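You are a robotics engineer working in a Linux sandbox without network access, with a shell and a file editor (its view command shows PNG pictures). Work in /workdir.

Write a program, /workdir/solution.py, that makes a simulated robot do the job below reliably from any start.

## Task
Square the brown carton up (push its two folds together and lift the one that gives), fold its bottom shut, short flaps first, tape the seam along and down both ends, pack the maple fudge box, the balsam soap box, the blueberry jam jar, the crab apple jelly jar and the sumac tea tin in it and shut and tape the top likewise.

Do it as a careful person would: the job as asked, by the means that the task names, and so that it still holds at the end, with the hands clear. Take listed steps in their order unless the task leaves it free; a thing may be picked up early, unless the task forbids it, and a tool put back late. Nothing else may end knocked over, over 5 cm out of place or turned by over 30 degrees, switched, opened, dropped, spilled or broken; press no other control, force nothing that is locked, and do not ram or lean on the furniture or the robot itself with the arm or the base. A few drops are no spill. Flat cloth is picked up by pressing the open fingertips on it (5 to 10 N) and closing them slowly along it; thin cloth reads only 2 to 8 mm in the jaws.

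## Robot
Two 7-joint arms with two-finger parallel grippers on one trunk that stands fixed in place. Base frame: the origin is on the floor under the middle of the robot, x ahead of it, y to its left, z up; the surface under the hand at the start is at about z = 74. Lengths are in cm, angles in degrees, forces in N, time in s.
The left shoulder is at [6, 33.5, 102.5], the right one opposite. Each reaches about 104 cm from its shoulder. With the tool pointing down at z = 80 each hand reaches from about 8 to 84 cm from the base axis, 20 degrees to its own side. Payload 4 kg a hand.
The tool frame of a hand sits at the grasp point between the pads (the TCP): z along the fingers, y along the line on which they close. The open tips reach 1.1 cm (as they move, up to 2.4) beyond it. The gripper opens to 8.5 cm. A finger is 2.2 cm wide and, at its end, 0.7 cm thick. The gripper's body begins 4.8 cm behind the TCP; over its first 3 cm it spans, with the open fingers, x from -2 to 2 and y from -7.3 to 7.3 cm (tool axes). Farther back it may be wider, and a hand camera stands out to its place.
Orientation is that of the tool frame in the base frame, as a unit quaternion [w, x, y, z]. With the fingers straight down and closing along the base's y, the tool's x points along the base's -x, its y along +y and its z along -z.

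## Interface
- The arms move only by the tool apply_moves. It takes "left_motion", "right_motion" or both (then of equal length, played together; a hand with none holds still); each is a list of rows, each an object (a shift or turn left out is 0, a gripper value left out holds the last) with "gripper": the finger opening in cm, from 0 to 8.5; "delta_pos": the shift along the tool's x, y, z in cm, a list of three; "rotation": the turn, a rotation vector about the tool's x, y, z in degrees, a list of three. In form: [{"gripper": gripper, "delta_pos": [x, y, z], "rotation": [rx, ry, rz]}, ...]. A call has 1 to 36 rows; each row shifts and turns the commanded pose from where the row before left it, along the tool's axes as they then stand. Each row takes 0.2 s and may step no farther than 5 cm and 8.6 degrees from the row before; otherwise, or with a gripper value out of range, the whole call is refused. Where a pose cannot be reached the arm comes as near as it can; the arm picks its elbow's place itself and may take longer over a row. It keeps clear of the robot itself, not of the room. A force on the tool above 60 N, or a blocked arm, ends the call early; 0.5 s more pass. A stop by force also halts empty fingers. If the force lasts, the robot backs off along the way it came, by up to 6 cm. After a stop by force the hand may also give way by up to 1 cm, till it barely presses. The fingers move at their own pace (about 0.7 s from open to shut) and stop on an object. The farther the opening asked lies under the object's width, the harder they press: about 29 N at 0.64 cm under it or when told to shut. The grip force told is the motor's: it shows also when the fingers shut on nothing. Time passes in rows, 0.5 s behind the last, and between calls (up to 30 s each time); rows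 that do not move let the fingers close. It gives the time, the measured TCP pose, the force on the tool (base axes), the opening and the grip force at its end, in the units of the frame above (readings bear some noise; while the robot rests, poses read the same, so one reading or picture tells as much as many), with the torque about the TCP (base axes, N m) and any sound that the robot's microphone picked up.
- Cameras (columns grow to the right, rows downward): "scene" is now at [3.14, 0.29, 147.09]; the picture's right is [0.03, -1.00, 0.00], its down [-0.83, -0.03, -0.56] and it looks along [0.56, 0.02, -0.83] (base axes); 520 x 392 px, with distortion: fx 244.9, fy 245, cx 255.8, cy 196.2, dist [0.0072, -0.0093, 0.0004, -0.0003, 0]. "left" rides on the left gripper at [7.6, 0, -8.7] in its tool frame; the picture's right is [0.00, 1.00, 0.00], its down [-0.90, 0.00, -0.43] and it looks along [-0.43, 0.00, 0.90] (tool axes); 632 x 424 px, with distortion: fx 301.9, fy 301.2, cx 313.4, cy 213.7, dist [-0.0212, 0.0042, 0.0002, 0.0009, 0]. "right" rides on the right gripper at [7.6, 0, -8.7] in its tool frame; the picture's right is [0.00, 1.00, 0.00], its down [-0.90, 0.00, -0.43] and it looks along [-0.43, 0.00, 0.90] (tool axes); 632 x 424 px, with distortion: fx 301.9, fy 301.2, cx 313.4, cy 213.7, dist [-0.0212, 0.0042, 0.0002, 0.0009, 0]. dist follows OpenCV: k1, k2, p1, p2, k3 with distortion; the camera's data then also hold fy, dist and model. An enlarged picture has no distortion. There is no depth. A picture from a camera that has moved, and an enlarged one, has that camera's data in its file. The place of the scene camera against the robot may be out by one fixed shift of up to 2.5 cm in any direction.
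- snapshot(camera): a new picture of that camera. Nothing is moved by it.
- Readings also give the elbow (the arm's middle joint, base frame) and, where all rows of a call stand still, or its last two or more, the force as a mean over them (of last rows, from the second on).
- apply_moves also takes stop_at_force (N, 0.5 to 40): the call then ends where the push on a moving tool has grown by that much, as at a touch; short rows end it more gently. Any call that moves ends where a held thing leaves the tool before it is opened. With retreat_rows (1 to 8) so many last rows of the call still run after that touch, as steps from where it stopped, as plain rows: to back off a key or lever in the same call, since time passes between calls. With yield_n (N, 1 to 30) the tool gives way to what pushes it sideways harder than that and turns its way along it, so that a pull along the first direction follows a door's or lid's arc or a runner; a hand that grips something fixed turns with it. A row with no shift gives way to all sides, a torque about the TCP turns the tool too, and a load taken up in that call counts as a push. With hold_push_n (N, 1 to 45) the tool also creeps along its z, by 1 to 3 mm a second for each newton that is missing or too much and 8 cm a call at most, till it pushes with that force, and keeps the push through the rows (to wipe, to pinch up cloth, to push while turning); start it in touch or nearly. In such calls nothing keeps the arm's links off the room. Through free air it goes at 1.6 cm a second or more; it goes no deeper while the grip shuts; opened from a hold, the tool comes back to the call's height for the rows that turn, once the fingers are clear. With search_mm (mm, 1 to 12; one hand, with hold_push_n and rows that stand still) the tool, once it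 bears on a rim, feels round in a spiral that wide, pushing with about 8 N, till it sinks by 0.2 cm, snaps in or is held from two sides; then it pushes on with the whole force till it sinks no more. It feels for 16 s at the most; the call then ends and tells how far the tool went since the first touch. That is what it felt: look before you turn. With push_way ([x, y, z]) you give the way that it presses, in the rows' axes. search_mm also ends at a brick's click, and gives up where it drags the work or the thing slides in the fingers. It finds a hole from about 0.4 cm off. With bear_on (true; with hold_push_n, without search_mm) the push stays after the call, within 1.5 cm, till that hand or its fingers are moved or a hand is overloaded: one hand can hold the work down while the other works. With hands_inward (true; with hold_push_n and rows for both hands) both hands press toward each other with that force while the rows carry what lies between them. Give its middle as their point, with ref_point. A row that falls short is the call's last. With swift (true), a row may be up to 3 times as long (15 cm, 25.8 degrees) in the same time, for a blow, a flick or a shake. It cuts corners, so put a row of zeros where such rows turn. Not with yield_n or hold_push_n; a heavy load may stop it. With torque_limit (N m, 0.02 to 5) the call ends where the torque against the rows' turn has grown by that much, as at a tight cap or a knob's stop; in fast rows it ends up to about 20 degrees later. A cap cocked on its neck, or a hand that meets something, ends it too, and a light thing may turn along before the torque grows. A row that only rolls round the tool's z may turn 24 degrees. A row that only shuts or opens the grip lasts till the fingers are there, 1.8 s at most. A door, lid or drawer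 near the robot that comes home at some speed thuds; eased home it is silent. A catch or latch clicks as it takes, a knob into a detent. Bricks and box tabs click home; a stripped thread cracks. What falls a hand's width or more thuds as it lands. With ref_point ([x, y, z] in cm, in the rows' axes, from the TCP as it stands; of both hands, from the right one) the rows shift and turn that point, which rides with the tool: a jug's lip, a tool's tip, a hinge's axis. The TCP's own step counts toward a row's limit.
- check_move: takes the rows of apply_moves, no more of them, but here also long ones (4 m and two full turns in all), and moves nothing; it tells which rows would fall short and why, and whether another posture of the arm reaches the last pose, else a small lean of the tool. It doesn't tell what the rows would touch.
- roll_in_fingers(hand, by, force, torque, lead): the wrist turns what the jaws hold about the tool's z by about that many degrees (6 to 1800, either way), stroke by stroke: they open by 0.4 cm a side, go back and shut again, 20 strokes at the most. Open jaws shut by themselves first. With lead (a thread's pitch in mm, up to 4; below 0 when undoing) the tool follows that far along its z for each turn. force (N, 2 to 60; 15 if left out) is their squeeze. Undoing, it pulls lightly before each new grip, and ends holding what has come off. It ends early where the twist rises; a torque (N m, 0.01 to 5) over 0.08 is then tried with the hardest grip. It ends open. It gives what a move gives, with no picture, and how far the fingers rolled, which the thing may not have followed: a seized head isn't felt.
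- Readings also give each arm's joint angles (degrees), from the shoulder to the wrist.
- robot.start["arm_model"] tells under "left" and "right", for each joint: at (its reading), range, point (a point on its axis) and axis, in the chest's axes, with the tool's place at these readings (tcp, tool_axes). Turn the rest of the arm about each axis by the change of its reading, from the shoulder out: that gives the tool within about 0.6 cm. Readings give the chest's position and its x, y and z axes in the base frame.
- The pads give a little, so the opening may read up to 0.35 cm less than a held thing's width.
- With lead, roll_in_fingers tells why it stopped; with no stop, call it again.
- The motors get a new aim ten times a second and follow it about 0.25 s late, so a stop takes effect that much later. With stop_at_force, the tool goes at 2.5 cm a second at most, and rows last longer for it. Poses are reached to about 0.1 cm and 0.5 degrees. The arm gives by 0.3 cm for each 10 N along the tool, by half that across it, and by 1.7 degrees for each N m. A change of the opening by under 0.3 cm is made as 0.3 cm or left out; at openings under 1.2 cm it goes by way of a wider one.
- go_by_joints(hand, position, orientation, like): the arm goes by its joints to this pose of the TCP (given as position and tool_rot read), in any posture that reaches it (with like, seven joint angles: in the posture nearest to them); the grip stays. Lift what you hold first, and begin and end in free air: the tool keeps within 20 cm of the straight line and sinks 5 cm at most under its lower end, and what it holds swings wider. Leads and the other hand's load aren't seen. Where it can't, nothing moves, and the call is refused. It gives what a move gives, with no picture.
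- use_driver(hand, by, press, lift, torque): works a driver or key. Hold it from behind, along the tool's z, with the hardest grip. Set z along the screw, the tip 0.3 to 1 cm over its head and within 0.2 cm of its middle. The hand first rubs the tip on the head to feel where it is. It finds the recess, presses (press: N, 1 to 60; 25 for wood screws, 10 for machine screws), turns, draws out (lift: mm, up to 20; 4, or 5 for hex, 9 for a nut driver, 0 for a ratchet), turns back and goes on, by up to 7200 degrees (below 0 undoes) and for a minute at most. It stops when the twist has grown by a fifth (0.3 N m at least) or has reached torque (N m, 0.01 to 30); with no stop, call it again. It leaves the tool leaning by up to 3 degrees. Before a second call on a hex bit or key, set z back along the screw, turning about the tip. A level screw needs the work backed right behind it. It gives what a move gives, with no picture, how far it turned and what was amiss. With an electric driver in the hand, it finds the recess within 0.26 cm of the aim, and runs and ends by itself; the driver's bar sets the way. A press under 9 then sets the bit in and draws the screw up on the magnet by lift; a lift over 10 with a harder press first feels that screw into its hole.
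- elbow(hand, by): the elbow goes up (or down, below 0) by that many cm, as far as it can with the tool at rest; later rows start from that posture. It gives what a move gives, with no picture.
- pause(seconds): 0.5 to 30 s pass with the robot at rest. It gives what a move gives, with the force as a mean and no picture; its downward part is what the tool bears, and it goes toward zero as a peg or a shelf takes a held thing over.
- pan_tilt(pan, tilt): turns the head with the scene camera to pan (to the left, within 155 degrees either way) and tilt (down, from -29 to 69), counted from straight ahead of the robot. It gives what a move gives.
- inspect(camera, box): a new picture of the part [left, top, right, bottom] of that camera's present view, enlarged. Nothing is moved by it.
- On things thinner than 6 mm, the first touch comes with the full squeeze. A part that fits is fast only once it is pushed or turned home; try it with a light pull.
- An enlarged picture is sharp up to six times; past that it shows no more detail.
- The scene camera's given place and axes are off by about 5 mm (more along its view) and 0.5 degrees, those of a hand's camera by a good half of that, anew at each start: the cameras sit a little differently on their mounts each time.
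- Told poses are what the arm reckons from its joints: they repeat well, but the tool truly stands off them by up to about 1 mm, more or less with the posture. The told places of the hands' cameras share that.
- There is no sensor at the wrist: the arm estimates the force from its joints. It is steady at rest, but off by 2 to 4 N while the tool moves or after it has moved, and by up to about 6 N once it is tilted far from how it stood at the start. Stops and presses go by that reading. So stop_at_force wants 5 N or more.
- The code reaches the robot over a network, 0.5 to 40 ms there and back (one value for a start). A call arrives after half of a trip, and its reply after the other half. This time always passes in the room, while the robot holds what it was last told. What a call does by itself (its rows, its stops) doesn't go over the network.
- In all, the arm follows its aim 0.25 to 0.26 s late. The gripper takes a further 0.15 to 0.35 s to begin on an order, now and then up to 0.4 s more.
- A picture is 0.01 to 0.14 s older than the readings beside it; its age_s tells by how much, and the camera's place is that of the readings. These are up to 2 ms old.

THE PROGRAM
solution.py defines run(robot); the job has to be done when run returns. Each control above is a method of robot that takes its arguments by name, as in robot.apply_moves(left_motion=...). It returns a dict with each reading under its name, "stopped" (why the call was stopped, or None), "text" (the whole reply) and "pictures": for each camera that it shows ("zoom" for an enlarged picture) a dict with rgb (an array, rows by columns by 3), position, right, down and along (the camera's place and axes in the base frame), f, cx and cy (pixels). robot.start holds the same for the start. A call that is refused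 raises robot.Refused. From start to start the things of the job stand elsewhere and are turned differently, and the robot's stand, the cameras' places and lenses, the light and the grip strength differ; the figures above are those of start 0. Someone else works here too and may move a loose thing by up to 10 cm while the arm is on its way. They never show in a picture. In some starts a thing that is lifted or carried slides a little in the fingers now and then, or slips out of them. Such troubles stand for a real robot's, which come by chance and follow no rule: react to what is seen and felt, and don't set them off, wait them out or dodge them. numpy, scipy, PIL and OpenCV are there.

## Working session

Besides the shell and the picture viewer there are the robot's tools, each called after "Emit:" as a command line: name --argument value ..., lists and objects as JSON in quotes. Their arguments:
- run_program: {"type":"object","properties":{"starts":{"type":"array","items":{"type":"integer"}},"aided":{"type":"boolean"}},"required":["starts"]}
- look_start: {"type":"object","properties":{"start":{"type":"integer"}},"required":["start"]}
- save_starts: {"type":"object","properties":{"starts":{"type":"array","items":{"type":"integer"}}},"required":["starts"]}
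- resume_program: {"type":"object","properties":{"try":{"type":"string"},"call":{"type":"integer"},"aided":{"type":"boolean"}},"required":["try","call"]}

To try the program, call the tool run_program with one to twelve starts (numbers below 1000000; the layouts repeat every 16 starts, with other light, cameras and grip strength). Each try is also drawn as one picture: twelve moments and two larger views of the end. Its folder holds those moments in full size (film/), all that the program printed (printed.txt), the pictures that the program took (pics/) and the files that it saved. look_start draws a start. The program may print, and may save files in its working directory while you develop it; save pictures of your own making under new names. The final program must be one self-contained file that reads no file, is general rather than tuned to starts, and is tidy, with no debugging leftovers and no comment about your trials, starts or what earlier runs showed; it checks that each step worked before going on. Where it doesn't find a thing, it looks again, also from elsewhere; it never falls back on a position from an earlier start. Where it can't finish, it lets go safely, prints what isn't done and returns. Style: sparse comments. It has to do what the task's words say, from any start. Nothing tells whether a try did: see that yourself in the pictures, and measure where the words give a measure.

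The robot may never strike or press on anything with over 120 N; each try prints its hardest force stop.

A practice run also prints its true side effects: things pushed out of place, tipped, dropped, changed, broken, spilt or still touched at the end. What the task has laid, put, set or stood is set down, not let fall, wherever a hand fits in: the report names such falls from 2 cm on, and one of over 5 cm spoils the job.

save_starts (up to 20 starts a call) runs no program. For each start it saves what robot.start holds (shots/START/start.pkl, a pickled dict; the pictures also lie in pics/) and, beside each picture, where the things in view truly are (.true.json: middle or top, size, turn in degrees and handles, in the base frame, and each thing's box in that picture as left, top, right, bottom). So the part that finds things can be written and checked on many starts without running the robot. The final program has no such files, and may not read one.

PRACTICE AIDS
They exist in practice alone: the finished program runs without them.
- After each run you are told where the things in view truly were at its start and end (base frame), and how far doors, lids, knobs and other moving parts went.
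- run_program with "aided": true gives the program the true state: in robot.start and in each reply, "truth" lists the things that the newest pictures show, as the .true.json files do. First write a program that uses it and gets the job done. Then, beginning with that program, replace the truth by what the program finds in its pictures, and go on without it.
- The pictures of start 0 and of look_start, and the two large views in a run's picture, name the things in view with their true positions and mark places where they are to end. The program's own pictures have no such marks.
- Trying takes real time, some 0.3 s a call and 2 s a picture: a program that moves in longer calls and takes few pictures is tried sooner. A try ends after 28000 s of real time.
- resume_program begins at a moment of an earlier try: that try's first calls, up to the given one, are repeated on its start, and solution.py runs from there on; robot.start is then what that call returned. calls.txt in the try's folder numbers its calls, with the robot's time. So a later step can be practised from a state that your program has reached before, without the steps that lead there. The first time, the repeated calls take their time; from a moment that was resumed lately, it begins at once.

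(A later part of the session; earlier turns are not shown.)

```bash
cd /workdir; cat > lib0.py <<'EOF'
import numpy as np, cv2
from scipy.spatial.transform import Rotation as Rot
A=np.array
def unit(v):
    v=A(v,float); return v/np.linalg.norm(v)
def quat2R(q): return Rot.from_quat([q[1],q[2],q[3],q[0]]).as_matrix()
def R2quat(R):
    q=Rot.from_matrix(R).as_quat(); return [float(q[3]),float(q[0]),float(q[1]),float(q[2])]
def frame(z,y):
    z=unit(z); y=A(y,float); y=unit(y-z*(y@z)); return np.column_stack([np.cross(y,z),y,z])
def rot(axis,deg): return Rot.from_rotvec(unit(axis)*np.radians(deg)).as_matrix()
DOWN=frame([0,0,-1],[0,1,0])
class Bot:
    def __init__(s,robot):
        s.r=robot; s.last=robot.start
    def pose(s,h): return A(s.last[h+'_position']),quat2R(s.last[h+'_tool_rot'])
    def rows(s,h,p,R,g=None,step=4.5,turn=8):
        p0,R0=s.pose(h)
        rv=Rot.from_matrix(R0.T@R).as_rotvec()
        n=int(max(1,np.ceil(np.linalg.norm(A(p)-p0)/step),np.ceil(np.degrees(np.linalg.norm(rv))/turn)))
        out=[];Rc=R0
        for i in range(n):
            row={'delta_pos':list(map(float,Rc.T@(A(p)-p0)/n)),'rotation':list(map(float,np.degrees(rv)/n))}
            if g is not None: row['gripper']=g
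            out.append(row); Rc=Rc@Rot.from_rotvec(rv/n).as_matrix()
        return out
    def move(s,h,p,R,g=None,step=4.5,**kw):
        rows=s.rows(h,p,R,g,step)
        for i in range(0,len(rows),36):
            s.last=s.r.apply_moves(**{h+'_motion':rows[i:i+36]},**kw)
        print(h,np.round(p,1),'->',s.last[h+'_position'],s.last['stopped'],s.last[h+'_joint angles'])
        return s.last
EOF
cat lib0.py > solution.py; cat >> solution.py <<'EOF'
def run(robot):
    b=Bot(robot)
    r=b.move('right',[50,-33,104],frame([1,0,-0.5],[0,1,0]))
    print(r.keys(), r['pictures'].keys()); print(r['text'])
    b.move('right',[56,-33,92],frame([1,0,-0.9],[0,-1,0]) if False else frame([1,0,-0.9],[0,1,0]))
    robot.snapshot(camera='right')
    b.move('right',[40,-67,98],DOWN)
    robot.snapshot(camera='right')
    b.move('right',[50,-67,92],DOWN)
    robot.snapshot(camera='right')
    b.move('right',[38,-67,92],DOWN)
    robot.snapshot(camera='right')
    b.move('left',[30,20,108],DOWN)
    robot.pan_tilt(pan=-25,tilt=40)
    robot.inspect(camera='scene',box=[170,130,350,265])
    robot.pan_tilt(pan=-60,tilt=45)
    b.move('right',[40,-40,108],DOWN)
    robot.inspect(camera='scene',box=[190,140,330,245])
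EOF
```

```text
(no output)
```

Emit:
run_program --starts '[1]' --aided true

```text
start 1: the program ran to its end; ended at 22 s after 15 calls; force stops 0; side effects: none; picture: runs/003_start1/film.png
truly, at the start (base frame, cm): brown carton middle [37.0, -24.5, 74.2], turned -90.0 degrees; maple fudge box middle [46.1, -1.5, 75.7], turned -1.0 degrees; brown carton inside top [32.5, -24.5, 82.8], turned -90.0 degrees; balsam soap box middle [27.5, 14.9, 75.4], turned 148.0 degrees; blueberry jam jar middle [20.6, -5.4, 77.0], turned -84.0 degrees; crab apple jelly jar middle [31.6, -7.5, 77.0], turned 72.0 degrees; sumac tea tin middle [53.8, -10.6, 77.1], turned -91.0 degrees; brown carton back top flap middle [46.4, -41.5, 75.2], turned to 0.0 degrees (shut 90.0, open 0.0); brown carton back wall middle [37.0, -41.5, 75.2], turned to 178.0 degrees (shut 90.0, open 0.0); red tape gun middle [38.8, -67.8, 76.9], turned 5.0 degrees; carton leaflet middle [77.9, -33.0, 87.3], turned -90.0 degrees; brown carton front top flap middle [46.4, -24.5, 74.2], turned to 0.0 degrees (shut 90.0, open 0.0); brown carton back bottom flap middle [27.6, -41.5, 75.2], turned to 0.0 degrees (shut 90.0, open 0.0); brown carton left top flap middle [46.0, -21.0, 74.9], turned to 0.0 degrees (shut 90.0, open 0.0); brown carton left wall middle [37.0, -21.0, 74.9], turned to 2.0 degrees (shut 90.0, open 0.0); brown carton front bottom flap middle [27.6, -24.5, 74.2], turned to 0.0 degrees (shut 90.0, open 0.0)
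truly, at the end (base frame, cm): brown carton middle [37.0, -24.5, 74.2], turned -90.0 degrees; maple fudge box middle [46.1, -1.5, 75.7], turned -1.0 degrees; brown carton inside top [32.5, -24.5, 82.8], turned -90.0 degrees; blueberry jam jar middle [20.6, -5.4, 77.0], turned -84.0 degrees; crab apple jelly jar middle [31.6, -7.5, 77.0], turned 72.0 degrees; sumac tea tin middle [53.8, -10.6, 77.1], turned -91.0 degrees; brown carton back wall middle [37.0, -41.5, 75.2], turned to 178.0 degrees (shut 90.0, open 0.0); brown carton back top flap middle [46.4, -41.5, 75.2], turned to 0.0 degrees (shut 90.0, open 0.0); brown carton back bottom flap middle [27.6, -41.5, 75.2], turned to 0.0 degrees (shut 90.0, open 0.0); brown carton front top flap middle [46.4, -24.5, 74.2], turned to 0.0 degrees (shut 90.0, open 0.0); brown carton left wall middle [37.0, -21.0, 74.9], turned to 2.0 degrees (shut 90.0, open 0.0); brown carton left top flap middle [46.0, -21.0, 74.9], turned to 0.0 degrees (shut 90.0, open 0.0); brown carton front bottom flap middle [27.6, -24.5, 74.2], turned to 0.0 degrees (shut 90.0, open 0.0); brown carton left bottom flap middle [28.0, -21.0, 74.9], turned to 0.0 degrees (shut 90.0, open 0.0); red tape gun middle [38.8, -67.8, 76.9], turned 5.0 degrees
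truly, parts that move: brown carton back top flap turns from 90 (shut) to 0 (open) degrees: 0 at the start, 0 to 0 on the way, 0 at the end; brown carton back wall turns from 90 (shut) to 0 (open) degrees: 178 at the start, 178 to 178 on the way, 178 at the end; brown carton front top flap turns from 90 (shut) to 0 (open) degrees: 0 at the start, 0 to 0 on the way, 0 at the end; brown carton back bottom flap turns from 90 (shut) to 0 (open) degrees: 0 at the start, 0 to 0 on the way, 0 at the end; brown carton left top flap turns from 90 (shut) to 0 (open) degrees: 0 at the start, 0 to 0 on the way, 0 at the end; brown carton left wall turns from 90 (shut) to 0 (open) degrees: 2 at the start, 2 to 2 on the way, 2 at the end; brown carton front bottom flap turns from 90 (shut) to 0 (open) degrees: 0 at the start, 0 to 0 on the way, 0 at the end; brown carton left bottom flap turns from 90 (shut) to 0 (open) degrees: 0 at the start, 0 to 0 on the way, 0 at the end
right [ 50 -33 104] -> [50.41, -33.93, 103.95] None [41.4, -4.6, 43.0, 144.8, -0.5, -20.4, -176.1]
dict_keys(['stopped', 'text', 'time_s', 'left_position', 'left_tool_rot', 'left_force', 'left_torque', 'left_finger_gap', 'left_grip_force', 'left_joint angles', 'left_elbow', 'right_position', 'right_tool_rot', 'right_force', 'right_torque', 'right_finger_gap', 'right_grip_force', 'right_joint angles', 'right_elbow', 'right hand out of reach, approached as far as the arm can', "right joints allow a turn about the tool's z of", 'chest position', 'chest axes', 'head pan, tilt', 'truth', 'pictures']) dict_keys([])
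time_s: 3.2
left_position: [54.27, -2.58, 108.03]
left_tool_rot: [0.0, 0.0, 1.0, 0.0]
left_force: [-0.4, -0.7, 0.8]
left_torque: [0.13, -0.06, -0.03]
left_finger_gap: 8.53
left_grip_force: 0.1
left_joint angles: [32.0, 44.7, -14.7, 34.4, 10.5, 101.7, 139.6]
left_elbow: [31.3, 17.9, 132.49]
right_position: [50.41, -33.93, 103.95]
right_tool_rot: [0.492, 0.0, 0.871, 0.001]
right_force: [5.4, -4.6, 2.0]
right_torque: [0.01, 0.34, 0.55]
right_finger_gap: 8.53
right_grip_force: 0.1
right_joint angles: [41.4, -4.6, 43.0, 144.8, -0.5, -20.4, -176.1]
right_elbow: [4.3, -35.48, 144.5]
right hand out of reach, approached as far as the arm can: row 8 (row 8: joint 4, 7 at its end (1 is at the shoulder); short by 1.0 cm and 4.0 degrees)
right joints allow a turn about the tool's z of: [70.0, -360.0]
chest position: [0.01, -0.01, 102.5]
chest axes: [[1.0, 0.0, 0.0], [0.0, 1.0, 0.0], [0.0, 0.0, 1.0]]
head pan, tilt: [-25.2, 65.0]
right [ 56 -33  92] -> [56.05, -33.13, 92.13] None [143.0, -26.4, 137.7, 138.1, -26.6, -31.2, -145.0]
right [ 40 -67  98] -> [40.27, -66.94, 97.81] None [115.2, -28.7, 152.7, 84.9, 13.8, 70.0, -144.2]
right [ 50 -67  92] -> [49.73, -67.09, 92.11] None [125.8, -40.8, 154.4, 74.7, 17.5, 68.2, -152.1]
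right [ 38 -67  92] -> [38.24, -66.91, 91.99] None [113.1, -30.4, 153.5, 94.1, 15.2, 59.1, -144.7]
left [ 30  20 108] -> [29.97, 20.0, 107.95] None [10.8, -4.9, -15.6, 104.7, -1.4, 79.9, 153.9]
right [ 40 -40 108] -> [39.86, -40.12, 107.95] None [127.4, -5.3, 139.3, 96.2, 3.5, 79.9, -168.7]
```

```bash
cd /workdir; ls -R runs/003_start1; cat runs/003_start1/calls.txt
```

```text
runs/003_start1:
calls.txt
film
film.png
pics
printed.txt
solution.py

runs/003_start1/film:
00_0s.png
01_0s.png
02_7s.png
03_7s.png
04_7s.png
05_12s.png
06_12s.png
07_18s.png
08_18s.png
09_18s.png
10_22s.png
11_22s.png

runs/003_start1/pics:
000_left.json
000_left.png
000_right.json
000_right.png
000_scene.json
000_scene.png
004_right.json
004_right.png
006_right.json
006_right.png
009_right.json
009_right.png
011_right.json
011_right.png
015_zoom.json
015_zoom.png
018_zoom.json
018_zoom.png
1 3.2 s apply_moves
2 7.0 s apply_moves
3 7.0 s snapshot
4 10.4 s apply_moves
5 10.4 s snapshot
6 12.3 s apply_moves
7 12.3 s snapshot
8 14.2 s apply_moves
9 14.3 s snapshot
10 16.6 s apply_moves
11 18.0 s pan_tilt
12 18.0 s inspect
13 19.4 s pan_tilt
14 22.1 s apply_moves
15 22.2 s inspect
```

View /workdir/runs/003_start1/film.png

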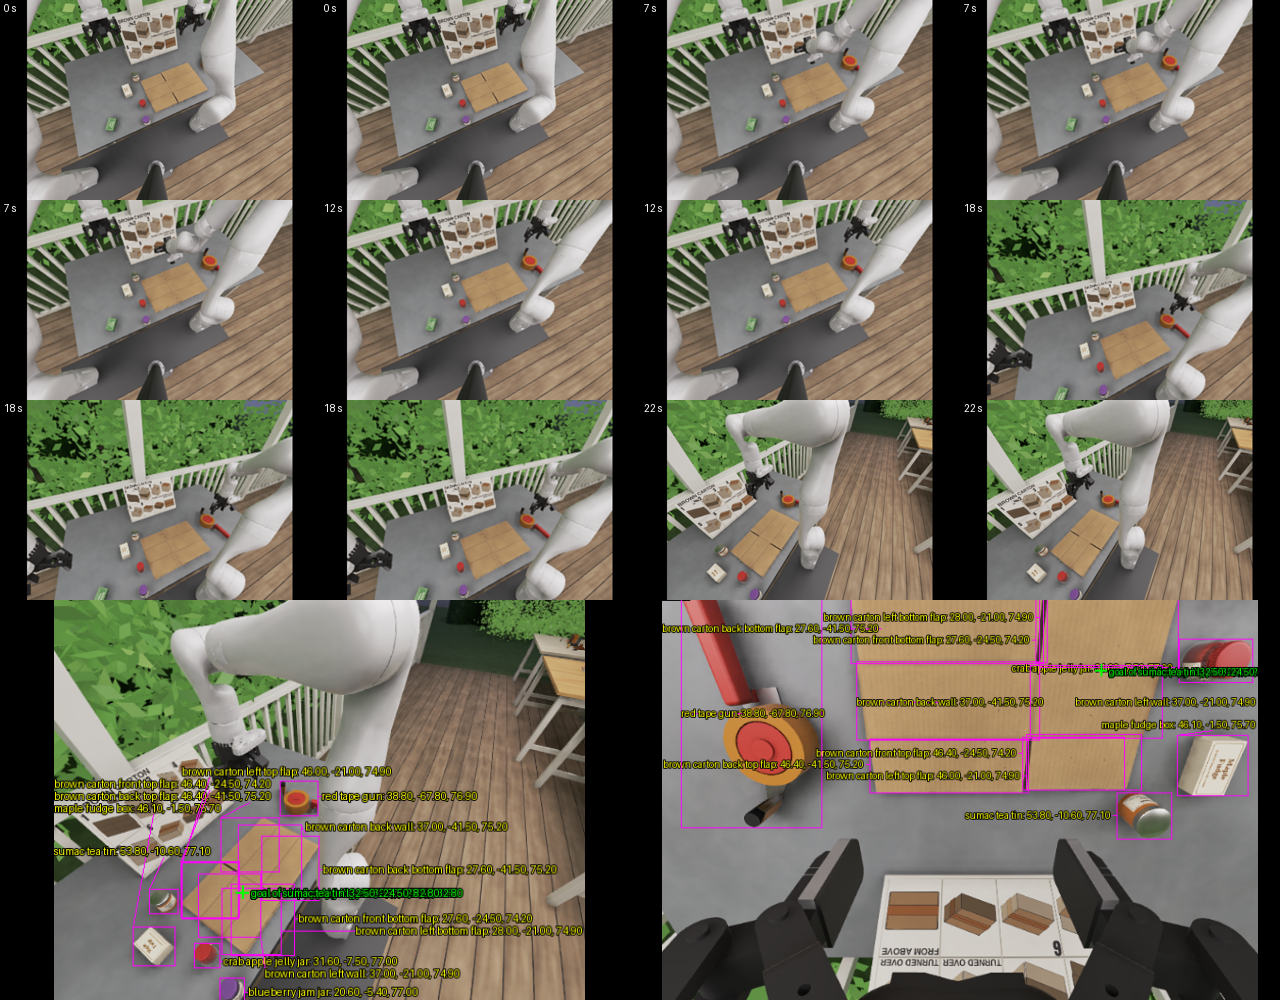

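View /workdir/runs/003_start1/pics/015_zoom.png

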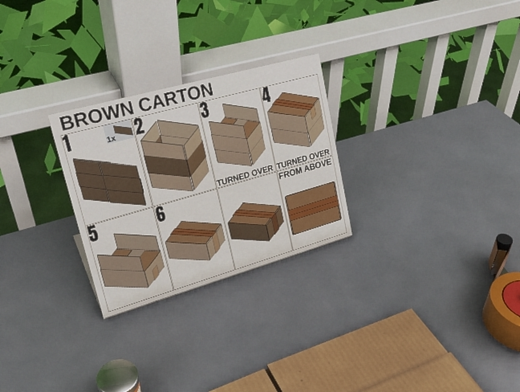

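```bash
cd /workdir; cat > mont.py <<'EOF'
import sys,numpy as np
from PIL import Image, ImageDraw
def mont(files,out,cols=2,scale=1.0,rot=False):
    ims=[]
    for f in files:
        im=Image.open(f).convert('RGB')
        if rot and 'scene' not in f: im=im.rotate(180)
        im=im.resize((int(im.width*scale),int(im.height*scale)),Image.LANCZOS)
        ImageDraw.Draw(im).text((3,3),f.split('/')[-1],fill=(255,255,0))
        ims.append(im)
    w=max(i.width for i in ims);h=max(i.height for i in ims)
    rows=(len(ims)+cols-1)//cols
    M=Image.new('RGB',(w*cols,h*rows))
    for k,i in enumerate(ims): M.paste(i,((k%cols)*w,(k//cols)*h))
    M.save(out)
if __name__=='__main__':
    mont(sys.argv[4:],sys.argv[1],int(sys.argv[2]),float(sys.argv[3]))
EOF
python3 mont.py v/m.png 2 1.2 runs/003_start1/pics/{004,006,009,011}_right.png
```

```text
(no output)
```

View /workdir/v/m.png

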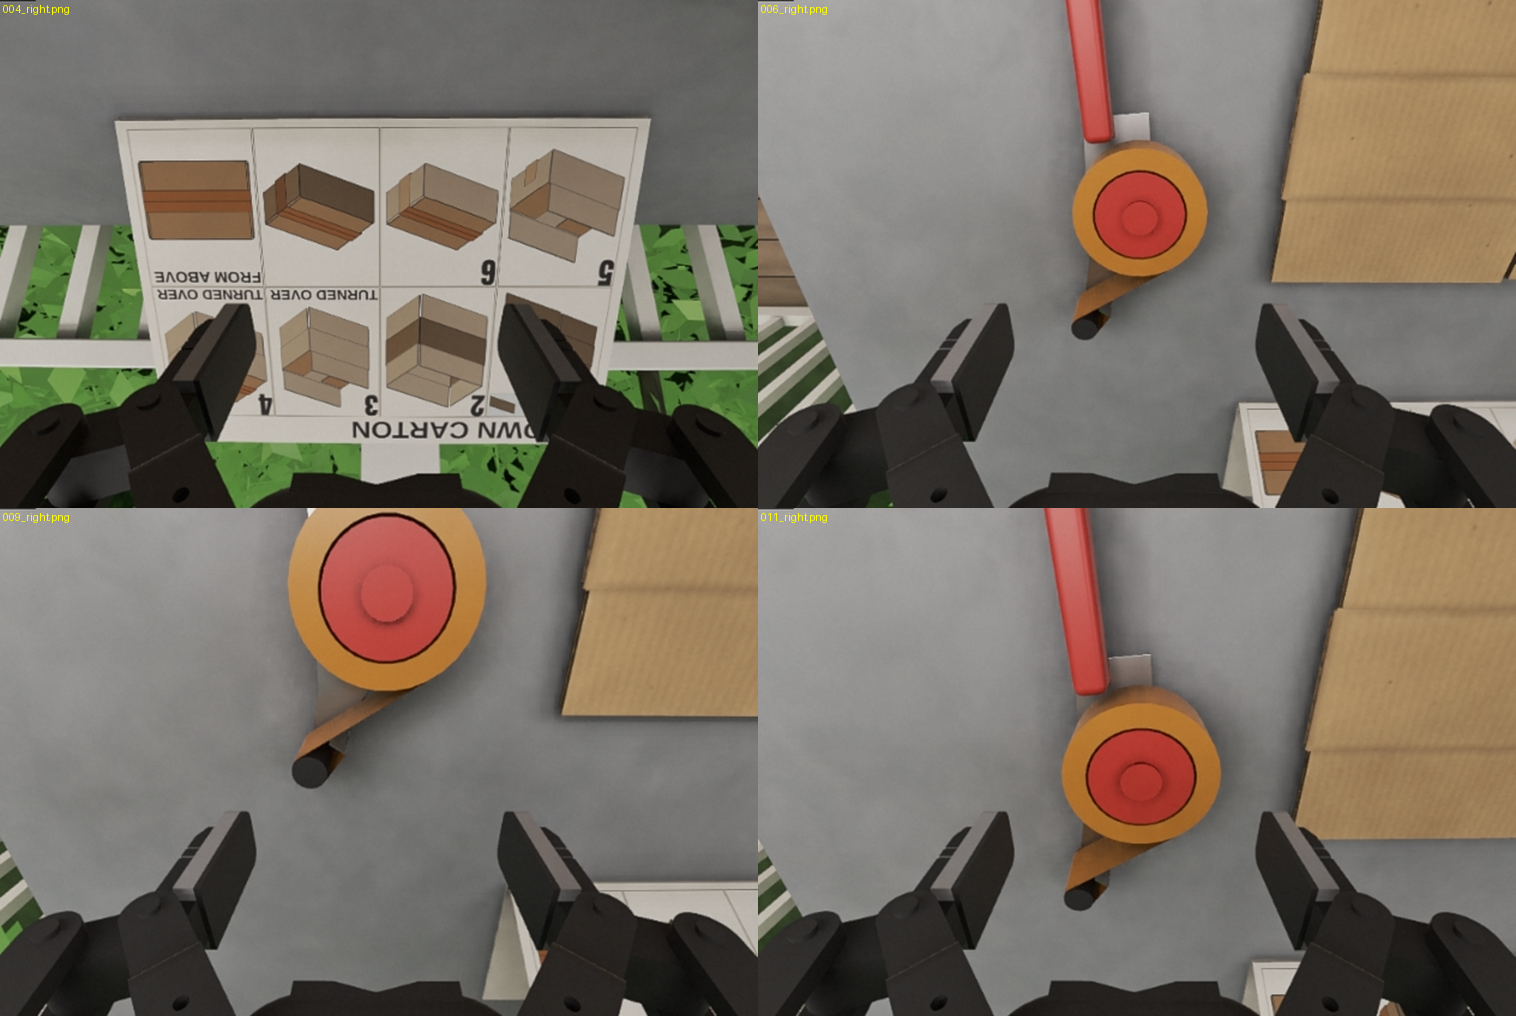

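```bash
cd /workdir; cat >> lib0.py <<'EOF'
CAMP=A([7.6,0,-8.7]); CAMA=unit([-0.43,0,0.903])
def look_pose(target,view,dist,right):
    view=unit(view); right=A(right,float); right=unit(right-view*(right@view)); down=np.cross(view,right)
    C=np.column_stack([right,down,view]); Ct=np.column_stack([[0,1,0],np.cross(CAMA,[0,1,0]),CAMA])
    R=C@Ct.T
    return A(target)-view*dist-R@CAMP,R
def proj(pic,P):
    d=A(P,float)-pic['position']; z=d@pic['along']
    return np.stack([pic['cx']+pic['f']*(d@pic['right'])/z,pic['cy']+pic.get('fy',pic['f'])*(d@pic['down'])/z],-1)
EOF
cat lib0.py > solution.py; cat >> solution.py <<'EOF'
def run(robot):
    b=Bot(robot)
    def zoom(T,view,dist,right,w=90,h='right'):
        p,R=look_pose(T,view,dist,right)
        try:
            b.last=robot.go_by_joints(hand=h,position=list(map(float,p)),orientation=R2quat(R))
        except robot.Refused as e:
            print('refused',e); return
        print(p,b.last[h+'_position'],b.last[h+'_joint angles'])
        pic=robot.snapshot(camera=h)['pictures'][h]
        u,v=proj(pic,T)
        robot.inspect(camera=h,box=[int(u-w),int(v-w*.67),int(u+w),int(v+w*.67)])
    N=[50,-68,77]
    zoom(N,[0,0,-1],25,[0,1,0],80)
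    zoom([38.8,-68,77],[0,0,-1],40,[0,1,0],200)
    zoom(N,[0,-1,-0.8],28,[1,0,0],80)
    zoom(N,[-0.7,-0.7,-0.8],28,[1,-1,0],80)
    zoom(N,[-1,0,-1],28,[0,1,0],80)
    zoom(N,[0.2,1,-1],28,[-1,0,0],80)
    zoom([35,-68,77],[0.2,1,-1],32,[-1,0,0],160)
    zoom([30,-53,75],[0.5,0.6,-0.6],25,[-1,1,0],100)
    zoom([24,-30,75],[0.7,0,-0.7],25,[0,1,0],120)
EOF
```

```text
(no output)
```

Emit:
run_program --starts '[1]' --aided true

```text
start 1: the program ran to its end; ended at 31 s after 23 calls; force stops 0; side effects: none; picture: runs/004_start1/film.png
truly, at the start (base frame, cm): brown carton middle [37.0, -24.5, 74.2], turned -90.0 degrees; maple fudge box middle [46.1, -1.5, 75.7], turned -1.0 degrees; brown carton inside top [32.5, -24.5, 82.8], turned -90.0 degrees; balsam soap box middle [27.5, 14.9, 75.4], turned 148.0 degrees; blueberry jam jar middle [20.6, -5.4, 77.0], turned -84.0 degrees; crab apple jelly jar middle [31.6, -7.5, 77.0], turned 72.0 degrees; sumac tea tin middle [53.8, -10.6, 77.1], turned -91.0 degrees; brown carton back top flap middle [46.4, -41.5, 75.2], turned to 0.0 degrees (shut 90.0, open 0.0); brown carton back wall middle [37.0, -41.5, 75.2], turned to 178.0 degrees (shut 90.0, open 0.0); red tape gun middle [38.8, -67.8, 76.9], turned 5.0 degrees; carton leaflet middle [77.9, -33.0, 87.3], turned -90.0 degrees; brown carton front top flap middle [46.4, -24.5, 74.2], turned to 0.0 degrees (shut 90.0, open 0.0); brown carton back bottom flap middle [27.6, -41.5, 75.2], turned to 0.0 degrees (shut 90.0, open 0.0); brown carton left top flap middle [46.0, -21.0, 74.9], turned to 0.0 degrees (shut 90.0, open 0.0); brown carton left wall middle [37.0, -21.0, 74.9], turned to 2.0 degrees (shut 90.0, open 0.0);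 brown carton front bottom flap middle [27.6, -24.5, 74.2], turned to 0.0 degrees (shut 90.0, open 0.0)
truly, at the end (base frame, cm): brown carton middle [37.0, -24.5, 74.2], turned -90.0 degrees; maple fudge box middle [46.1, -1.5, 75.7], turned -1.0 degrees; brown carton inside top [32.5, -24.5, 82.8], turned -90.0 degrees; balsam soap box middle [27.5, 14.9, 75.4], turned 148.0 degrees; blueberry jam jar middle [20.6, -5.4, 77.0], turned -84.0 degrees; crab apple jelly jar middle [31.6, -7.5, 77.0], turned 72.0 degrees; sumac tea tin middle [53.8, -10.6, 77.1], turned -91.0 degrees; brown carton right bottom flap middle [28.0, -45.0, 74.5], turned to -0.0 degrees (shut 90.0, open 0.0); red tape gun middle [38.8, -67.8, 76.9], turned 5.0 degrees; brown carton back bottom flap middle [27.6, -41.5, 75.2], turned to 0.0 degrees (shut 90.0, open 0.0); brown carton right wall middle [37.0, -45.0, 74.5], turned to 2.0 degrees (shut 90.0, open 0.0); brown carton back wall middle [37.0, -41.5, 75.2], turned to 178.0 degrees (shut 90.0, open 0.0); brown carton right top flap middle [46.0, -45.0, 74.5], turned to -0.0 degrees (shut 90.0, open 0.0); brown carton back top flap middle [46.4, -41.5, 75.2], turned to 0.0 degrees (shut 90.0, open 0.0); brown carton front bottom flap middle [27.6, -24.5, 74.2], turned to 0.0 degrees (shut 90.0, open 0.0); brown carton left top flap middle [46.0, -21.0, 74.9], turned to 0.0 degrees (shut 90.0, open 0.0)
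truly, parts that move: brown carton back top flap turns from 90 (shut) to 0 (open) degrees: 0 at the start, 0 to 0 on the way, 0 at the end; brown carton back wall turns from 90 (shut) to 0 (open) degrees: 178 at the start, 178 to 178 on the way, 178 at the end; brown carton front top flap turns from 90 (shut) to 0 (open) degrees: 0 at the start, 0 to 0 on the way, 0 at the end; brown carton back bottom flap turns from 90 (shut) to 0 (open) degrees: 0 at the start, 0 to 0 on the way, 0 at the end; brown carton left top flap turns from 90 (shut) to 0 (open) degrees: 0 at the start, 0 to 0 on the way, 0 at the end; brown carton left wall turns from 90 (shut) to 0 (open) degrees: 2 at the start, 2 to 2 on the way, 2 at the end; brown carton front bottom flap turns from 90 (shut) to 0 (open) degrees: 0 at the start, 0 to 0 on the way, 0 at the end; brown carton right top flap turns from 90 (shut) to 0 (open) degrees: -0 at the start, -0 to -0 on the way, -0 at the end
[ 53.12131779 -68.          90.87761828] [53.12, -67.99, 90.85] [-27.4, 65.4, 14.0, 26.8, 1.8, 109.3, -144.0]
[ 41.92131779 -68.         105.87761828] [41.89, -67.96, 105.95] [-25.5, 44.1, 27.3, 46.1, 0.1, 110.4, -131.2]
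[ 50.         -56.77066608  89.98070426] [50.05, -56.74, 89.99] [-31.0, 34.0, -26.8, 99.6, 50.3, 57.1, 67.1]
[ 57.89496413 -60.10503587  90.03593902] [57.88, -60.1, 89.98] [-12.5, 53.4, 9.4, 54.5, 15.3, 84.1, 60.9]
refused it found no way there; nothing moved
[ 47.63666073 -77.60959139  91.02380135] [47.61, -77.59, 91.07] [-54.7, 57.2, 2.8, 42.3, -19.0, 92.6, -37.2]
[ 32.07654869 -80.41015156  93.82436151] [32.21, -80.35, 93.84] [-68.3, 47.9, 1.4, 56.6, -14.6, 91.2, -23.6]
[ 24.30277098 -60.10628767  85.92580298] [24.29, -60.04, 85.92] [-79.4, 30.3, -4.9, 113.7, -22.8, 55.6, -41.4]
refused it found no way there; nothing moved
```

```bash
cd /workdir; ls runs/004_start1/pics/*zoom.png; python3 mont.py v/m.png 2 1.2 $(ls runs/004_start1/pics/*zoom.png | head -4); python3 mont.py v/m2.png 2 1.2 $(ls runs/004_start1/pics/*zoom.png | tail -3)
```

```text
runs/004_start1/pics/003_zoom.png
runs/004_start1/pics/006_zoom.png
runs/004_start1/pics/010_zoom.png
runs/004_start1/pics/013_zoom.png
runs/004_start1/pics/018_zoom.png
runs/004_start1/pics/021_zoom.png
runs/004_start1/pics/025_zoom.png
```

View /workdir/v/m.png

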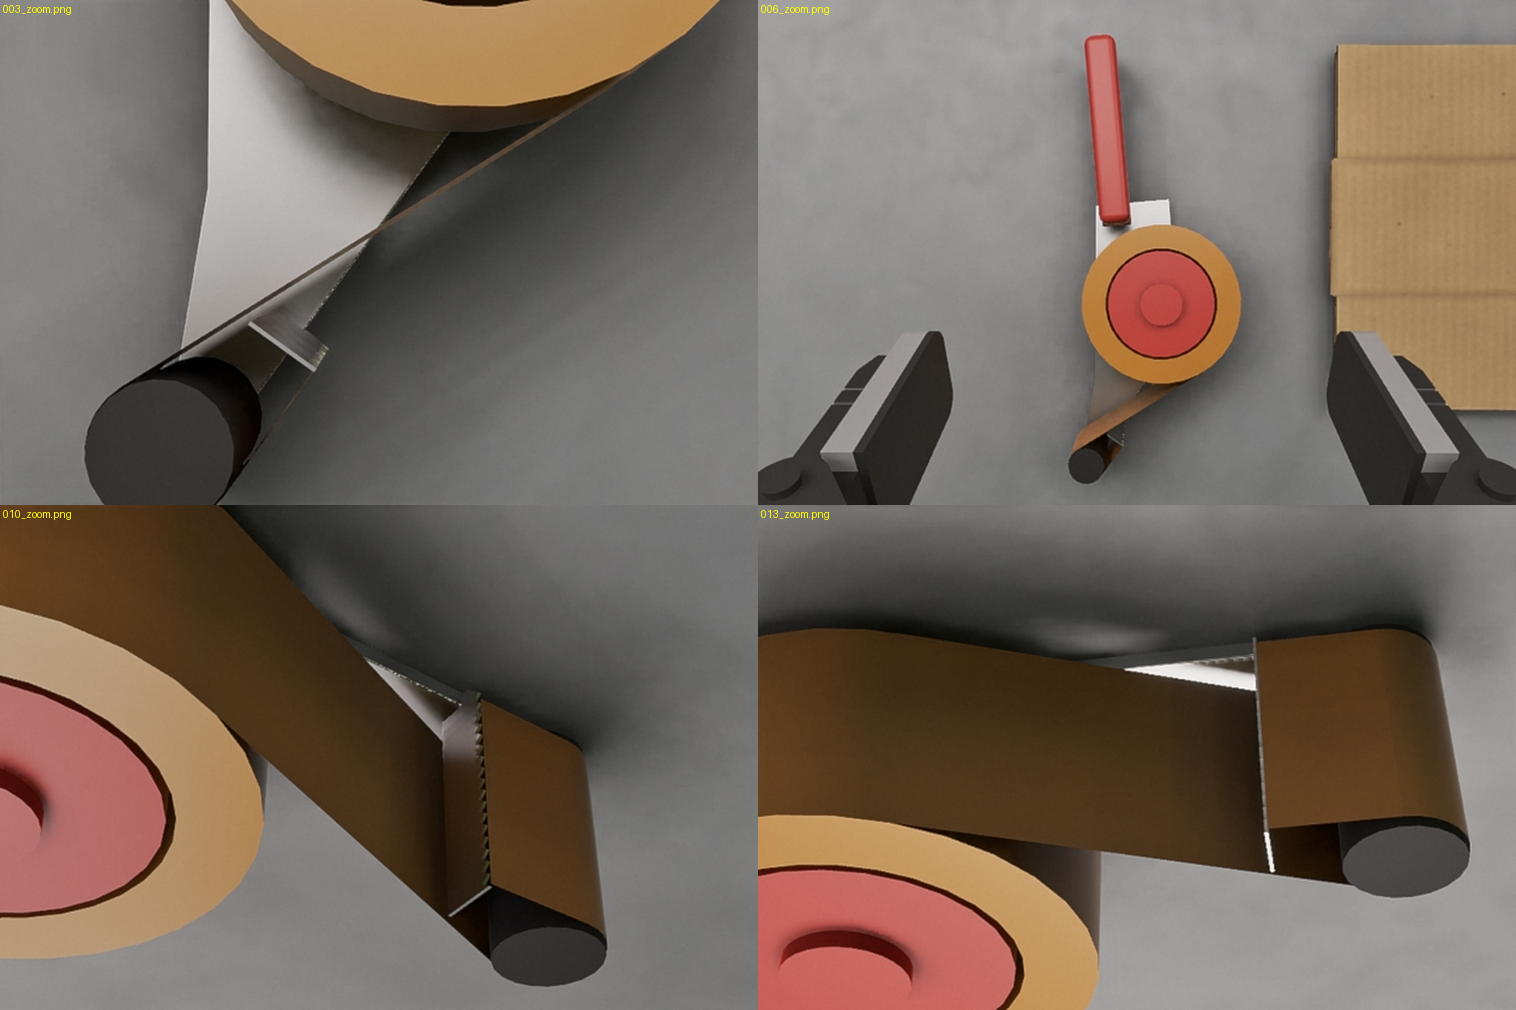

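View /workdir/v/m2.png

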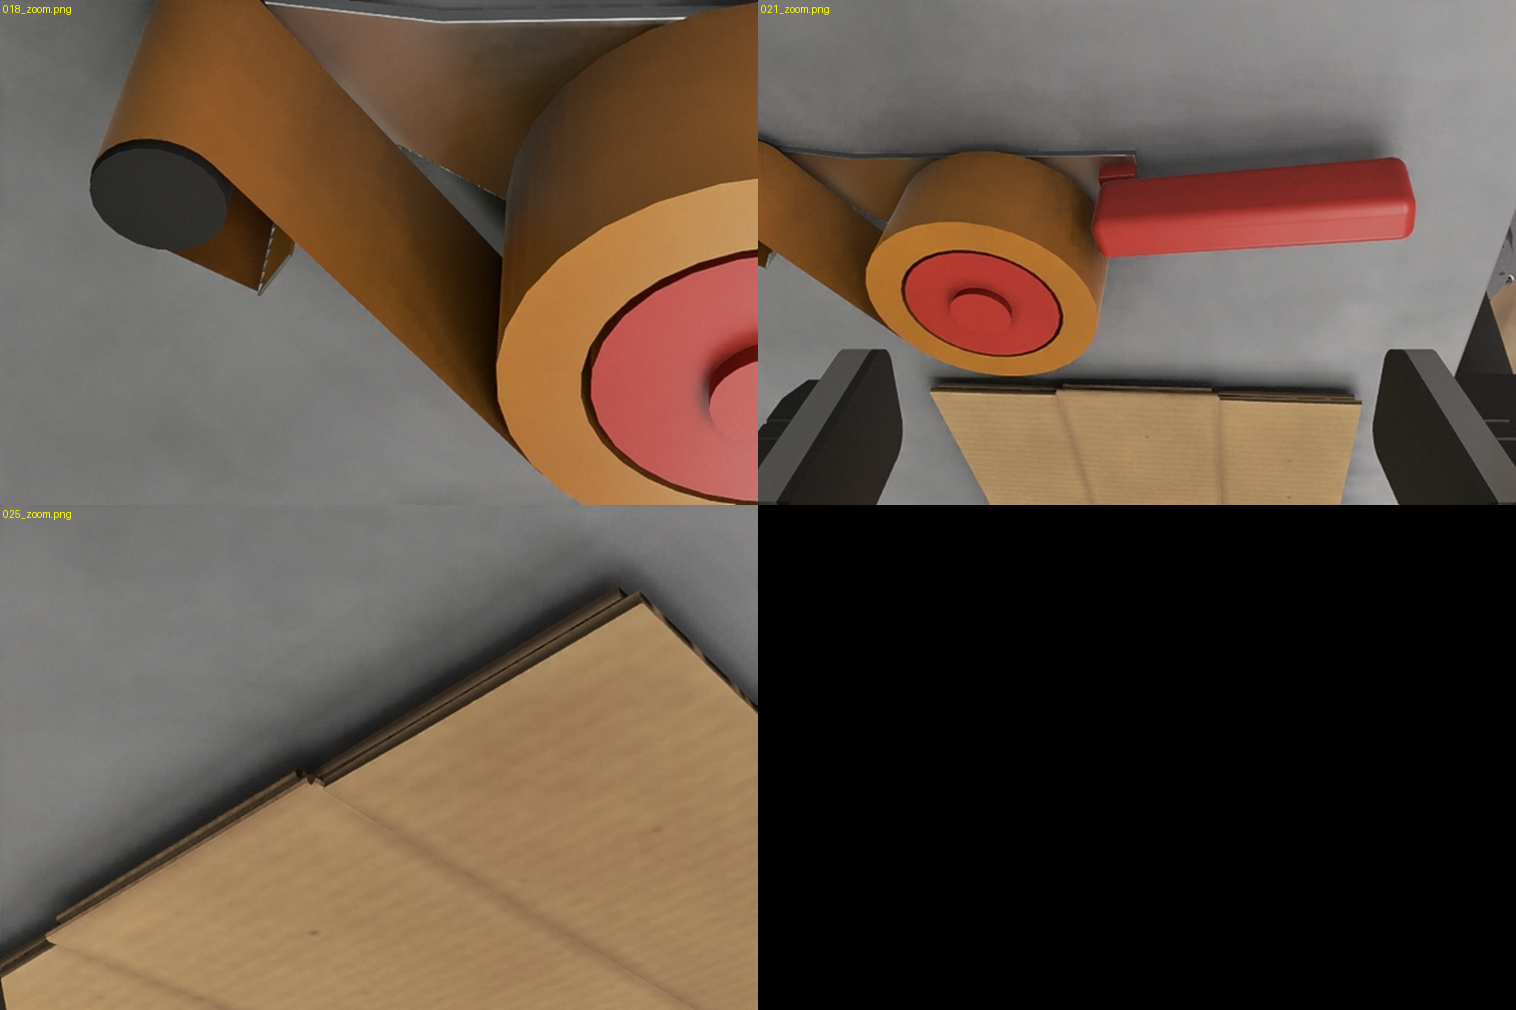

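```bash
cd /workdir; cat > cam.py <<'EOF'
import json,numpy as np
from PIL import Image
A=np.array
def load(f):
    d=json.load(open(f.replace('.png','.json')))
    d={k:(A(v) if isinstance(v,list) else v) for k,v in d.items()}
    d['rgb']=A(Image.open(f).convert('RGB')); return d
def ray(p,u,v):
    x=(u-p['cx'])/p['f']; y=(v-p['cy'])/p.get('fy',p['f'])
    if 'dist' in p:
        import cv2
        x,y=cv2.undistortPoints(A([[[x,y]]],float),np.eye(3),p['dist']).ravel()
    d=p['along']+x*p['right']+y*p['down']; return d/np.linalg.norm(d)
def onz(p,u,v,z):
    d=ray(p,u,v); return p['position']+d*(z-p['position'][2])/d[2]
def tri(*obs):
    M=np.zeros((3,3));b=np.zeros(3)
    for p,u,v in obs:
        d=ray(p,u,v); P=np.eye(3)-np.outer(d,d); M+=P; b+=P@p['position']
    X=np.linalg.solve(M,b)
    return X.round(2),[round(float(np.linalg.norm(np.cross(ray(p,u,v),X-p['position']))),2) for p,u,v in obs]
EOF
python3 -c "
from cam import *
P={k:load(f'runs/004_start1/pics/{k:03d}_zoom.png') for k in [3,6,10,13,18,21,25]}
print({k:v for k,v in P[6].items() if k!='rgb'},P[6]['rgb'].shape)
def o(k,x,y):
    ox={3:0,6:758,10:0,13:758,18:0,21:758,25:0}[k]; oy={3:0,6:0,10:505,13:505,18:0,21:0,25:505}[k]
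    return P[k],(x-ox)/1.2,(y-oy)/1.2
print('roller top',tri(o(3,159,453),o(6,1086,466),o(10,548,956),o(13,1406,861),o(18,160,194)))
print('blade tip top',tri(o(3,314,371),o(10,492,886),o(13,1269,829),o(18,260,294)))
print('blade root top',tri(o(3,248,321),o(10,450,915),o(13,1272,871)))
print('hub',tri(o(6,1161,304),o(21,980,313)))
for z in (79.4,):
  print(onz(*o(3,85,453),z),onz(*o(3,234,453),z),onz(*o(6,1082,304),z),onz(*o(6,1241,304),z),onz(*o(6,1161,304),z),onz(*o(6,1107,304),z),onz(*o(6,1216,304),z))
print('handle', tri(o(6,1100,37),o(21,1412,226)),tri(o(6,1115,222),o(21,1100,246)))
for z in (78,78.5,79):
  print(z,[onz(*o(6,x,y),z).round(2) for x,y in [(1085,40),(1114,38),(1100,222),(1130,220)]],[onz(*o(21,x,y),z).round(2) for x,y in [(1412,236),(1105,256)]])
print('plate',[onz(*o(6,x,y),74.3).round(2) for x,y in [(1096,207),(1169,200)]],[onz(*o(3,x,y),74.3).round(2) for x,y in [(210,0),(207,190),(183,345),(447,135),(260,390)]])
print('carton',[onz(*o(6,x,y),75.3).round(2) for x,y in [(1338,46),(1332,158),(1330,294),(1340,408)]])
"

```

```text
{'position': array([ 38.86, -67.97, 117.09]), 'right': array([-0.0027,  1.    , -0.0017]), 'down': array([1.    , 0.0027, 0.0039]), 'along': array([ 0.0039, -0.0017, -1.    ]), 'f': 467.2, 'cx': 317.2, 'cy': 215.0, 'age_s': 0.023} (421, 632, 3)
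roller top (array([ 53.3 , -71.65,  79.21]), [0.08, 0.21, 0.18, 0.14, 0.02])
blade tip top (array([ 52.03, -69.17,  79.16]), [0.14, 0.13, 0.11, 0.09])
blade root top (array([ 51.26, -70.22,  79.18]), [0.17, 0.12, 0.06])
hub (array([ 42.19, -66.56,  79.41]), [0.1, 0.1])
[ 53.19935633 -72.76511376  79.4       ] [ 53.19171948 -70.38260948  79.4       ] [ 42.11130072 -71.83534678  79.4       ] [ 42.08087245 -61.14432865  79.4       ] [ 42.0961786  -66.52216838  79.4       ] [ 42.10651445 -70.15368578  79.4       ] [ 42.08565482 -62.82462326  79.4       ]
handle (array([ 23.77, -70.76,  78.21]), [0.05, 0.05]) (array([ 36.48, -69.67,  78.16]), [0.04, 0.04])
78 [array([ 23.84, -71.81,  78.  ]), array([ 23.7 , -69.79,  78.  ]), array([ 36.51, -70.74,  78.  ]), array([ 36.37, -68.65,  78.  ])] [array([ 23.67, -70.04,  78.  ]), array([ 36.34, -68.89,  78.  ])]
78.5 [array([ 24.04, -71.76,  78.5 ]), array([ 23.89, -69.77,  78.5 ]), array([ 36.54, -70.7 ,  78.5 ]), array([ 36.4 , -68.64,  78.5 ])] [array([ 23.83, -70.51,  78.5 ]), array([ 36.21, -69.39,  78.5 ])]
79 [array([ 24.23, -71.71,  79.  ]), array([ 24.09, -69.75,  79.  ]), array([ 36.57, -70.67,  79.  ]), array([ 36.43, -68.63,  79.  ])] [array([ 23.99, -70.99,  79.  ]), array([ 36.08, -69.89,  79.  ])]
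plate [array([ 35.14, -71.31,  74.3 ]), array([ 34.6 , -65.74,  74.3 ])] [array([ 45.03, -71.41,  74.3 ]), array([ 48.75, -71.46,  74.3 ]), array([ 51.78, -71.92,  74.3 ]), array([ 47.66, -66.77,  74.3 ]), array([ 52.66, -70.41,  74.3 ])]
carton [array([ 23.21, -53.25,  75.3 ]), array([ 31.54, -53.67,  75.3 ]), array([ 41.67, -53.77,  75.3 ]), array([ 50.17, -53.  ,  75.3 ])]
```

```bash
cd /workdir; cat lib0.py > solution.py; cat >> solution.py <<'EOF'
import time
def run(robot):
    b=Bot(robot)
    def show(tag,r,h='right'):
        b.last=r
        print(tag,r['time_s'],r[h+'_position'],r[h+'_tool_rot'],r[h+'_force'],r[h+'_finger_gap'],r['stopped'],[k for k in r if k not in robot.start], r.get('truth') and len(r['truth']))
    am=lambda rows,**k: robot.apply_moves(right_motion=rows,**k)
    show('start',robot.start)
    print(type(robot.start['truth']), str(robot.start['truth'])[:300])
    show('x',am([{'delta_pos':[0,-4.5,0],'gripper':0}]*3))
    show('zero',am([{}]))
    show('pause',robot.pause(seconds=1))
    show('x',am([{'delta_pos':[0,4.5,0]}]*3))
    show('x',am([{'delta_pos':[0,-4.5,0]}]*3))
    show('x',am([{'delta_pos':[0,4.5,0]}]*3))
    show('pause',robot.pause(seconds=1))
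    b.move('right',[60,-30,79],DOWN)
    show('touch',am([{'delta_pos':[0,0,0.5]}]*12,stop_at_force=6))
    print(b.last['text'])
    show('zero',am([{}]*3))
    show('press',am([{'delta_pos':[0,0,0.2]}]*3))
    show('zero',am([{}]*3))
    show('zero',am([{}]*3))
    show('press',am([{'delta_pos':[0,0,0.2]}]*2))
    show('zero',am([{}]*3))
    show('left',robot.apply_moves(left_motion=[{'delta_pos':[0,1,0]}]*3))
    show('zero',am([{}]*3))
    show('up',am([{'delta_pos':[0,0,-1]}]*3))
    show('zero',am([{}]*3))
    show('open',am([{'gripper':8.5}]*5))
    show('touch',am([{'delta_pos':[0,0,0.5]}]*12,stop_at_force=6))
    show('up',am([{'delta_pos':[0,0,-1]}]*8))
    print(robot.check_move(right_motion=[{'delta_pos':[-50,0,0]}]))
    print([m for m in dir(robot) if not m.startswith('_')])
EOF
```

```text
(no output)
```

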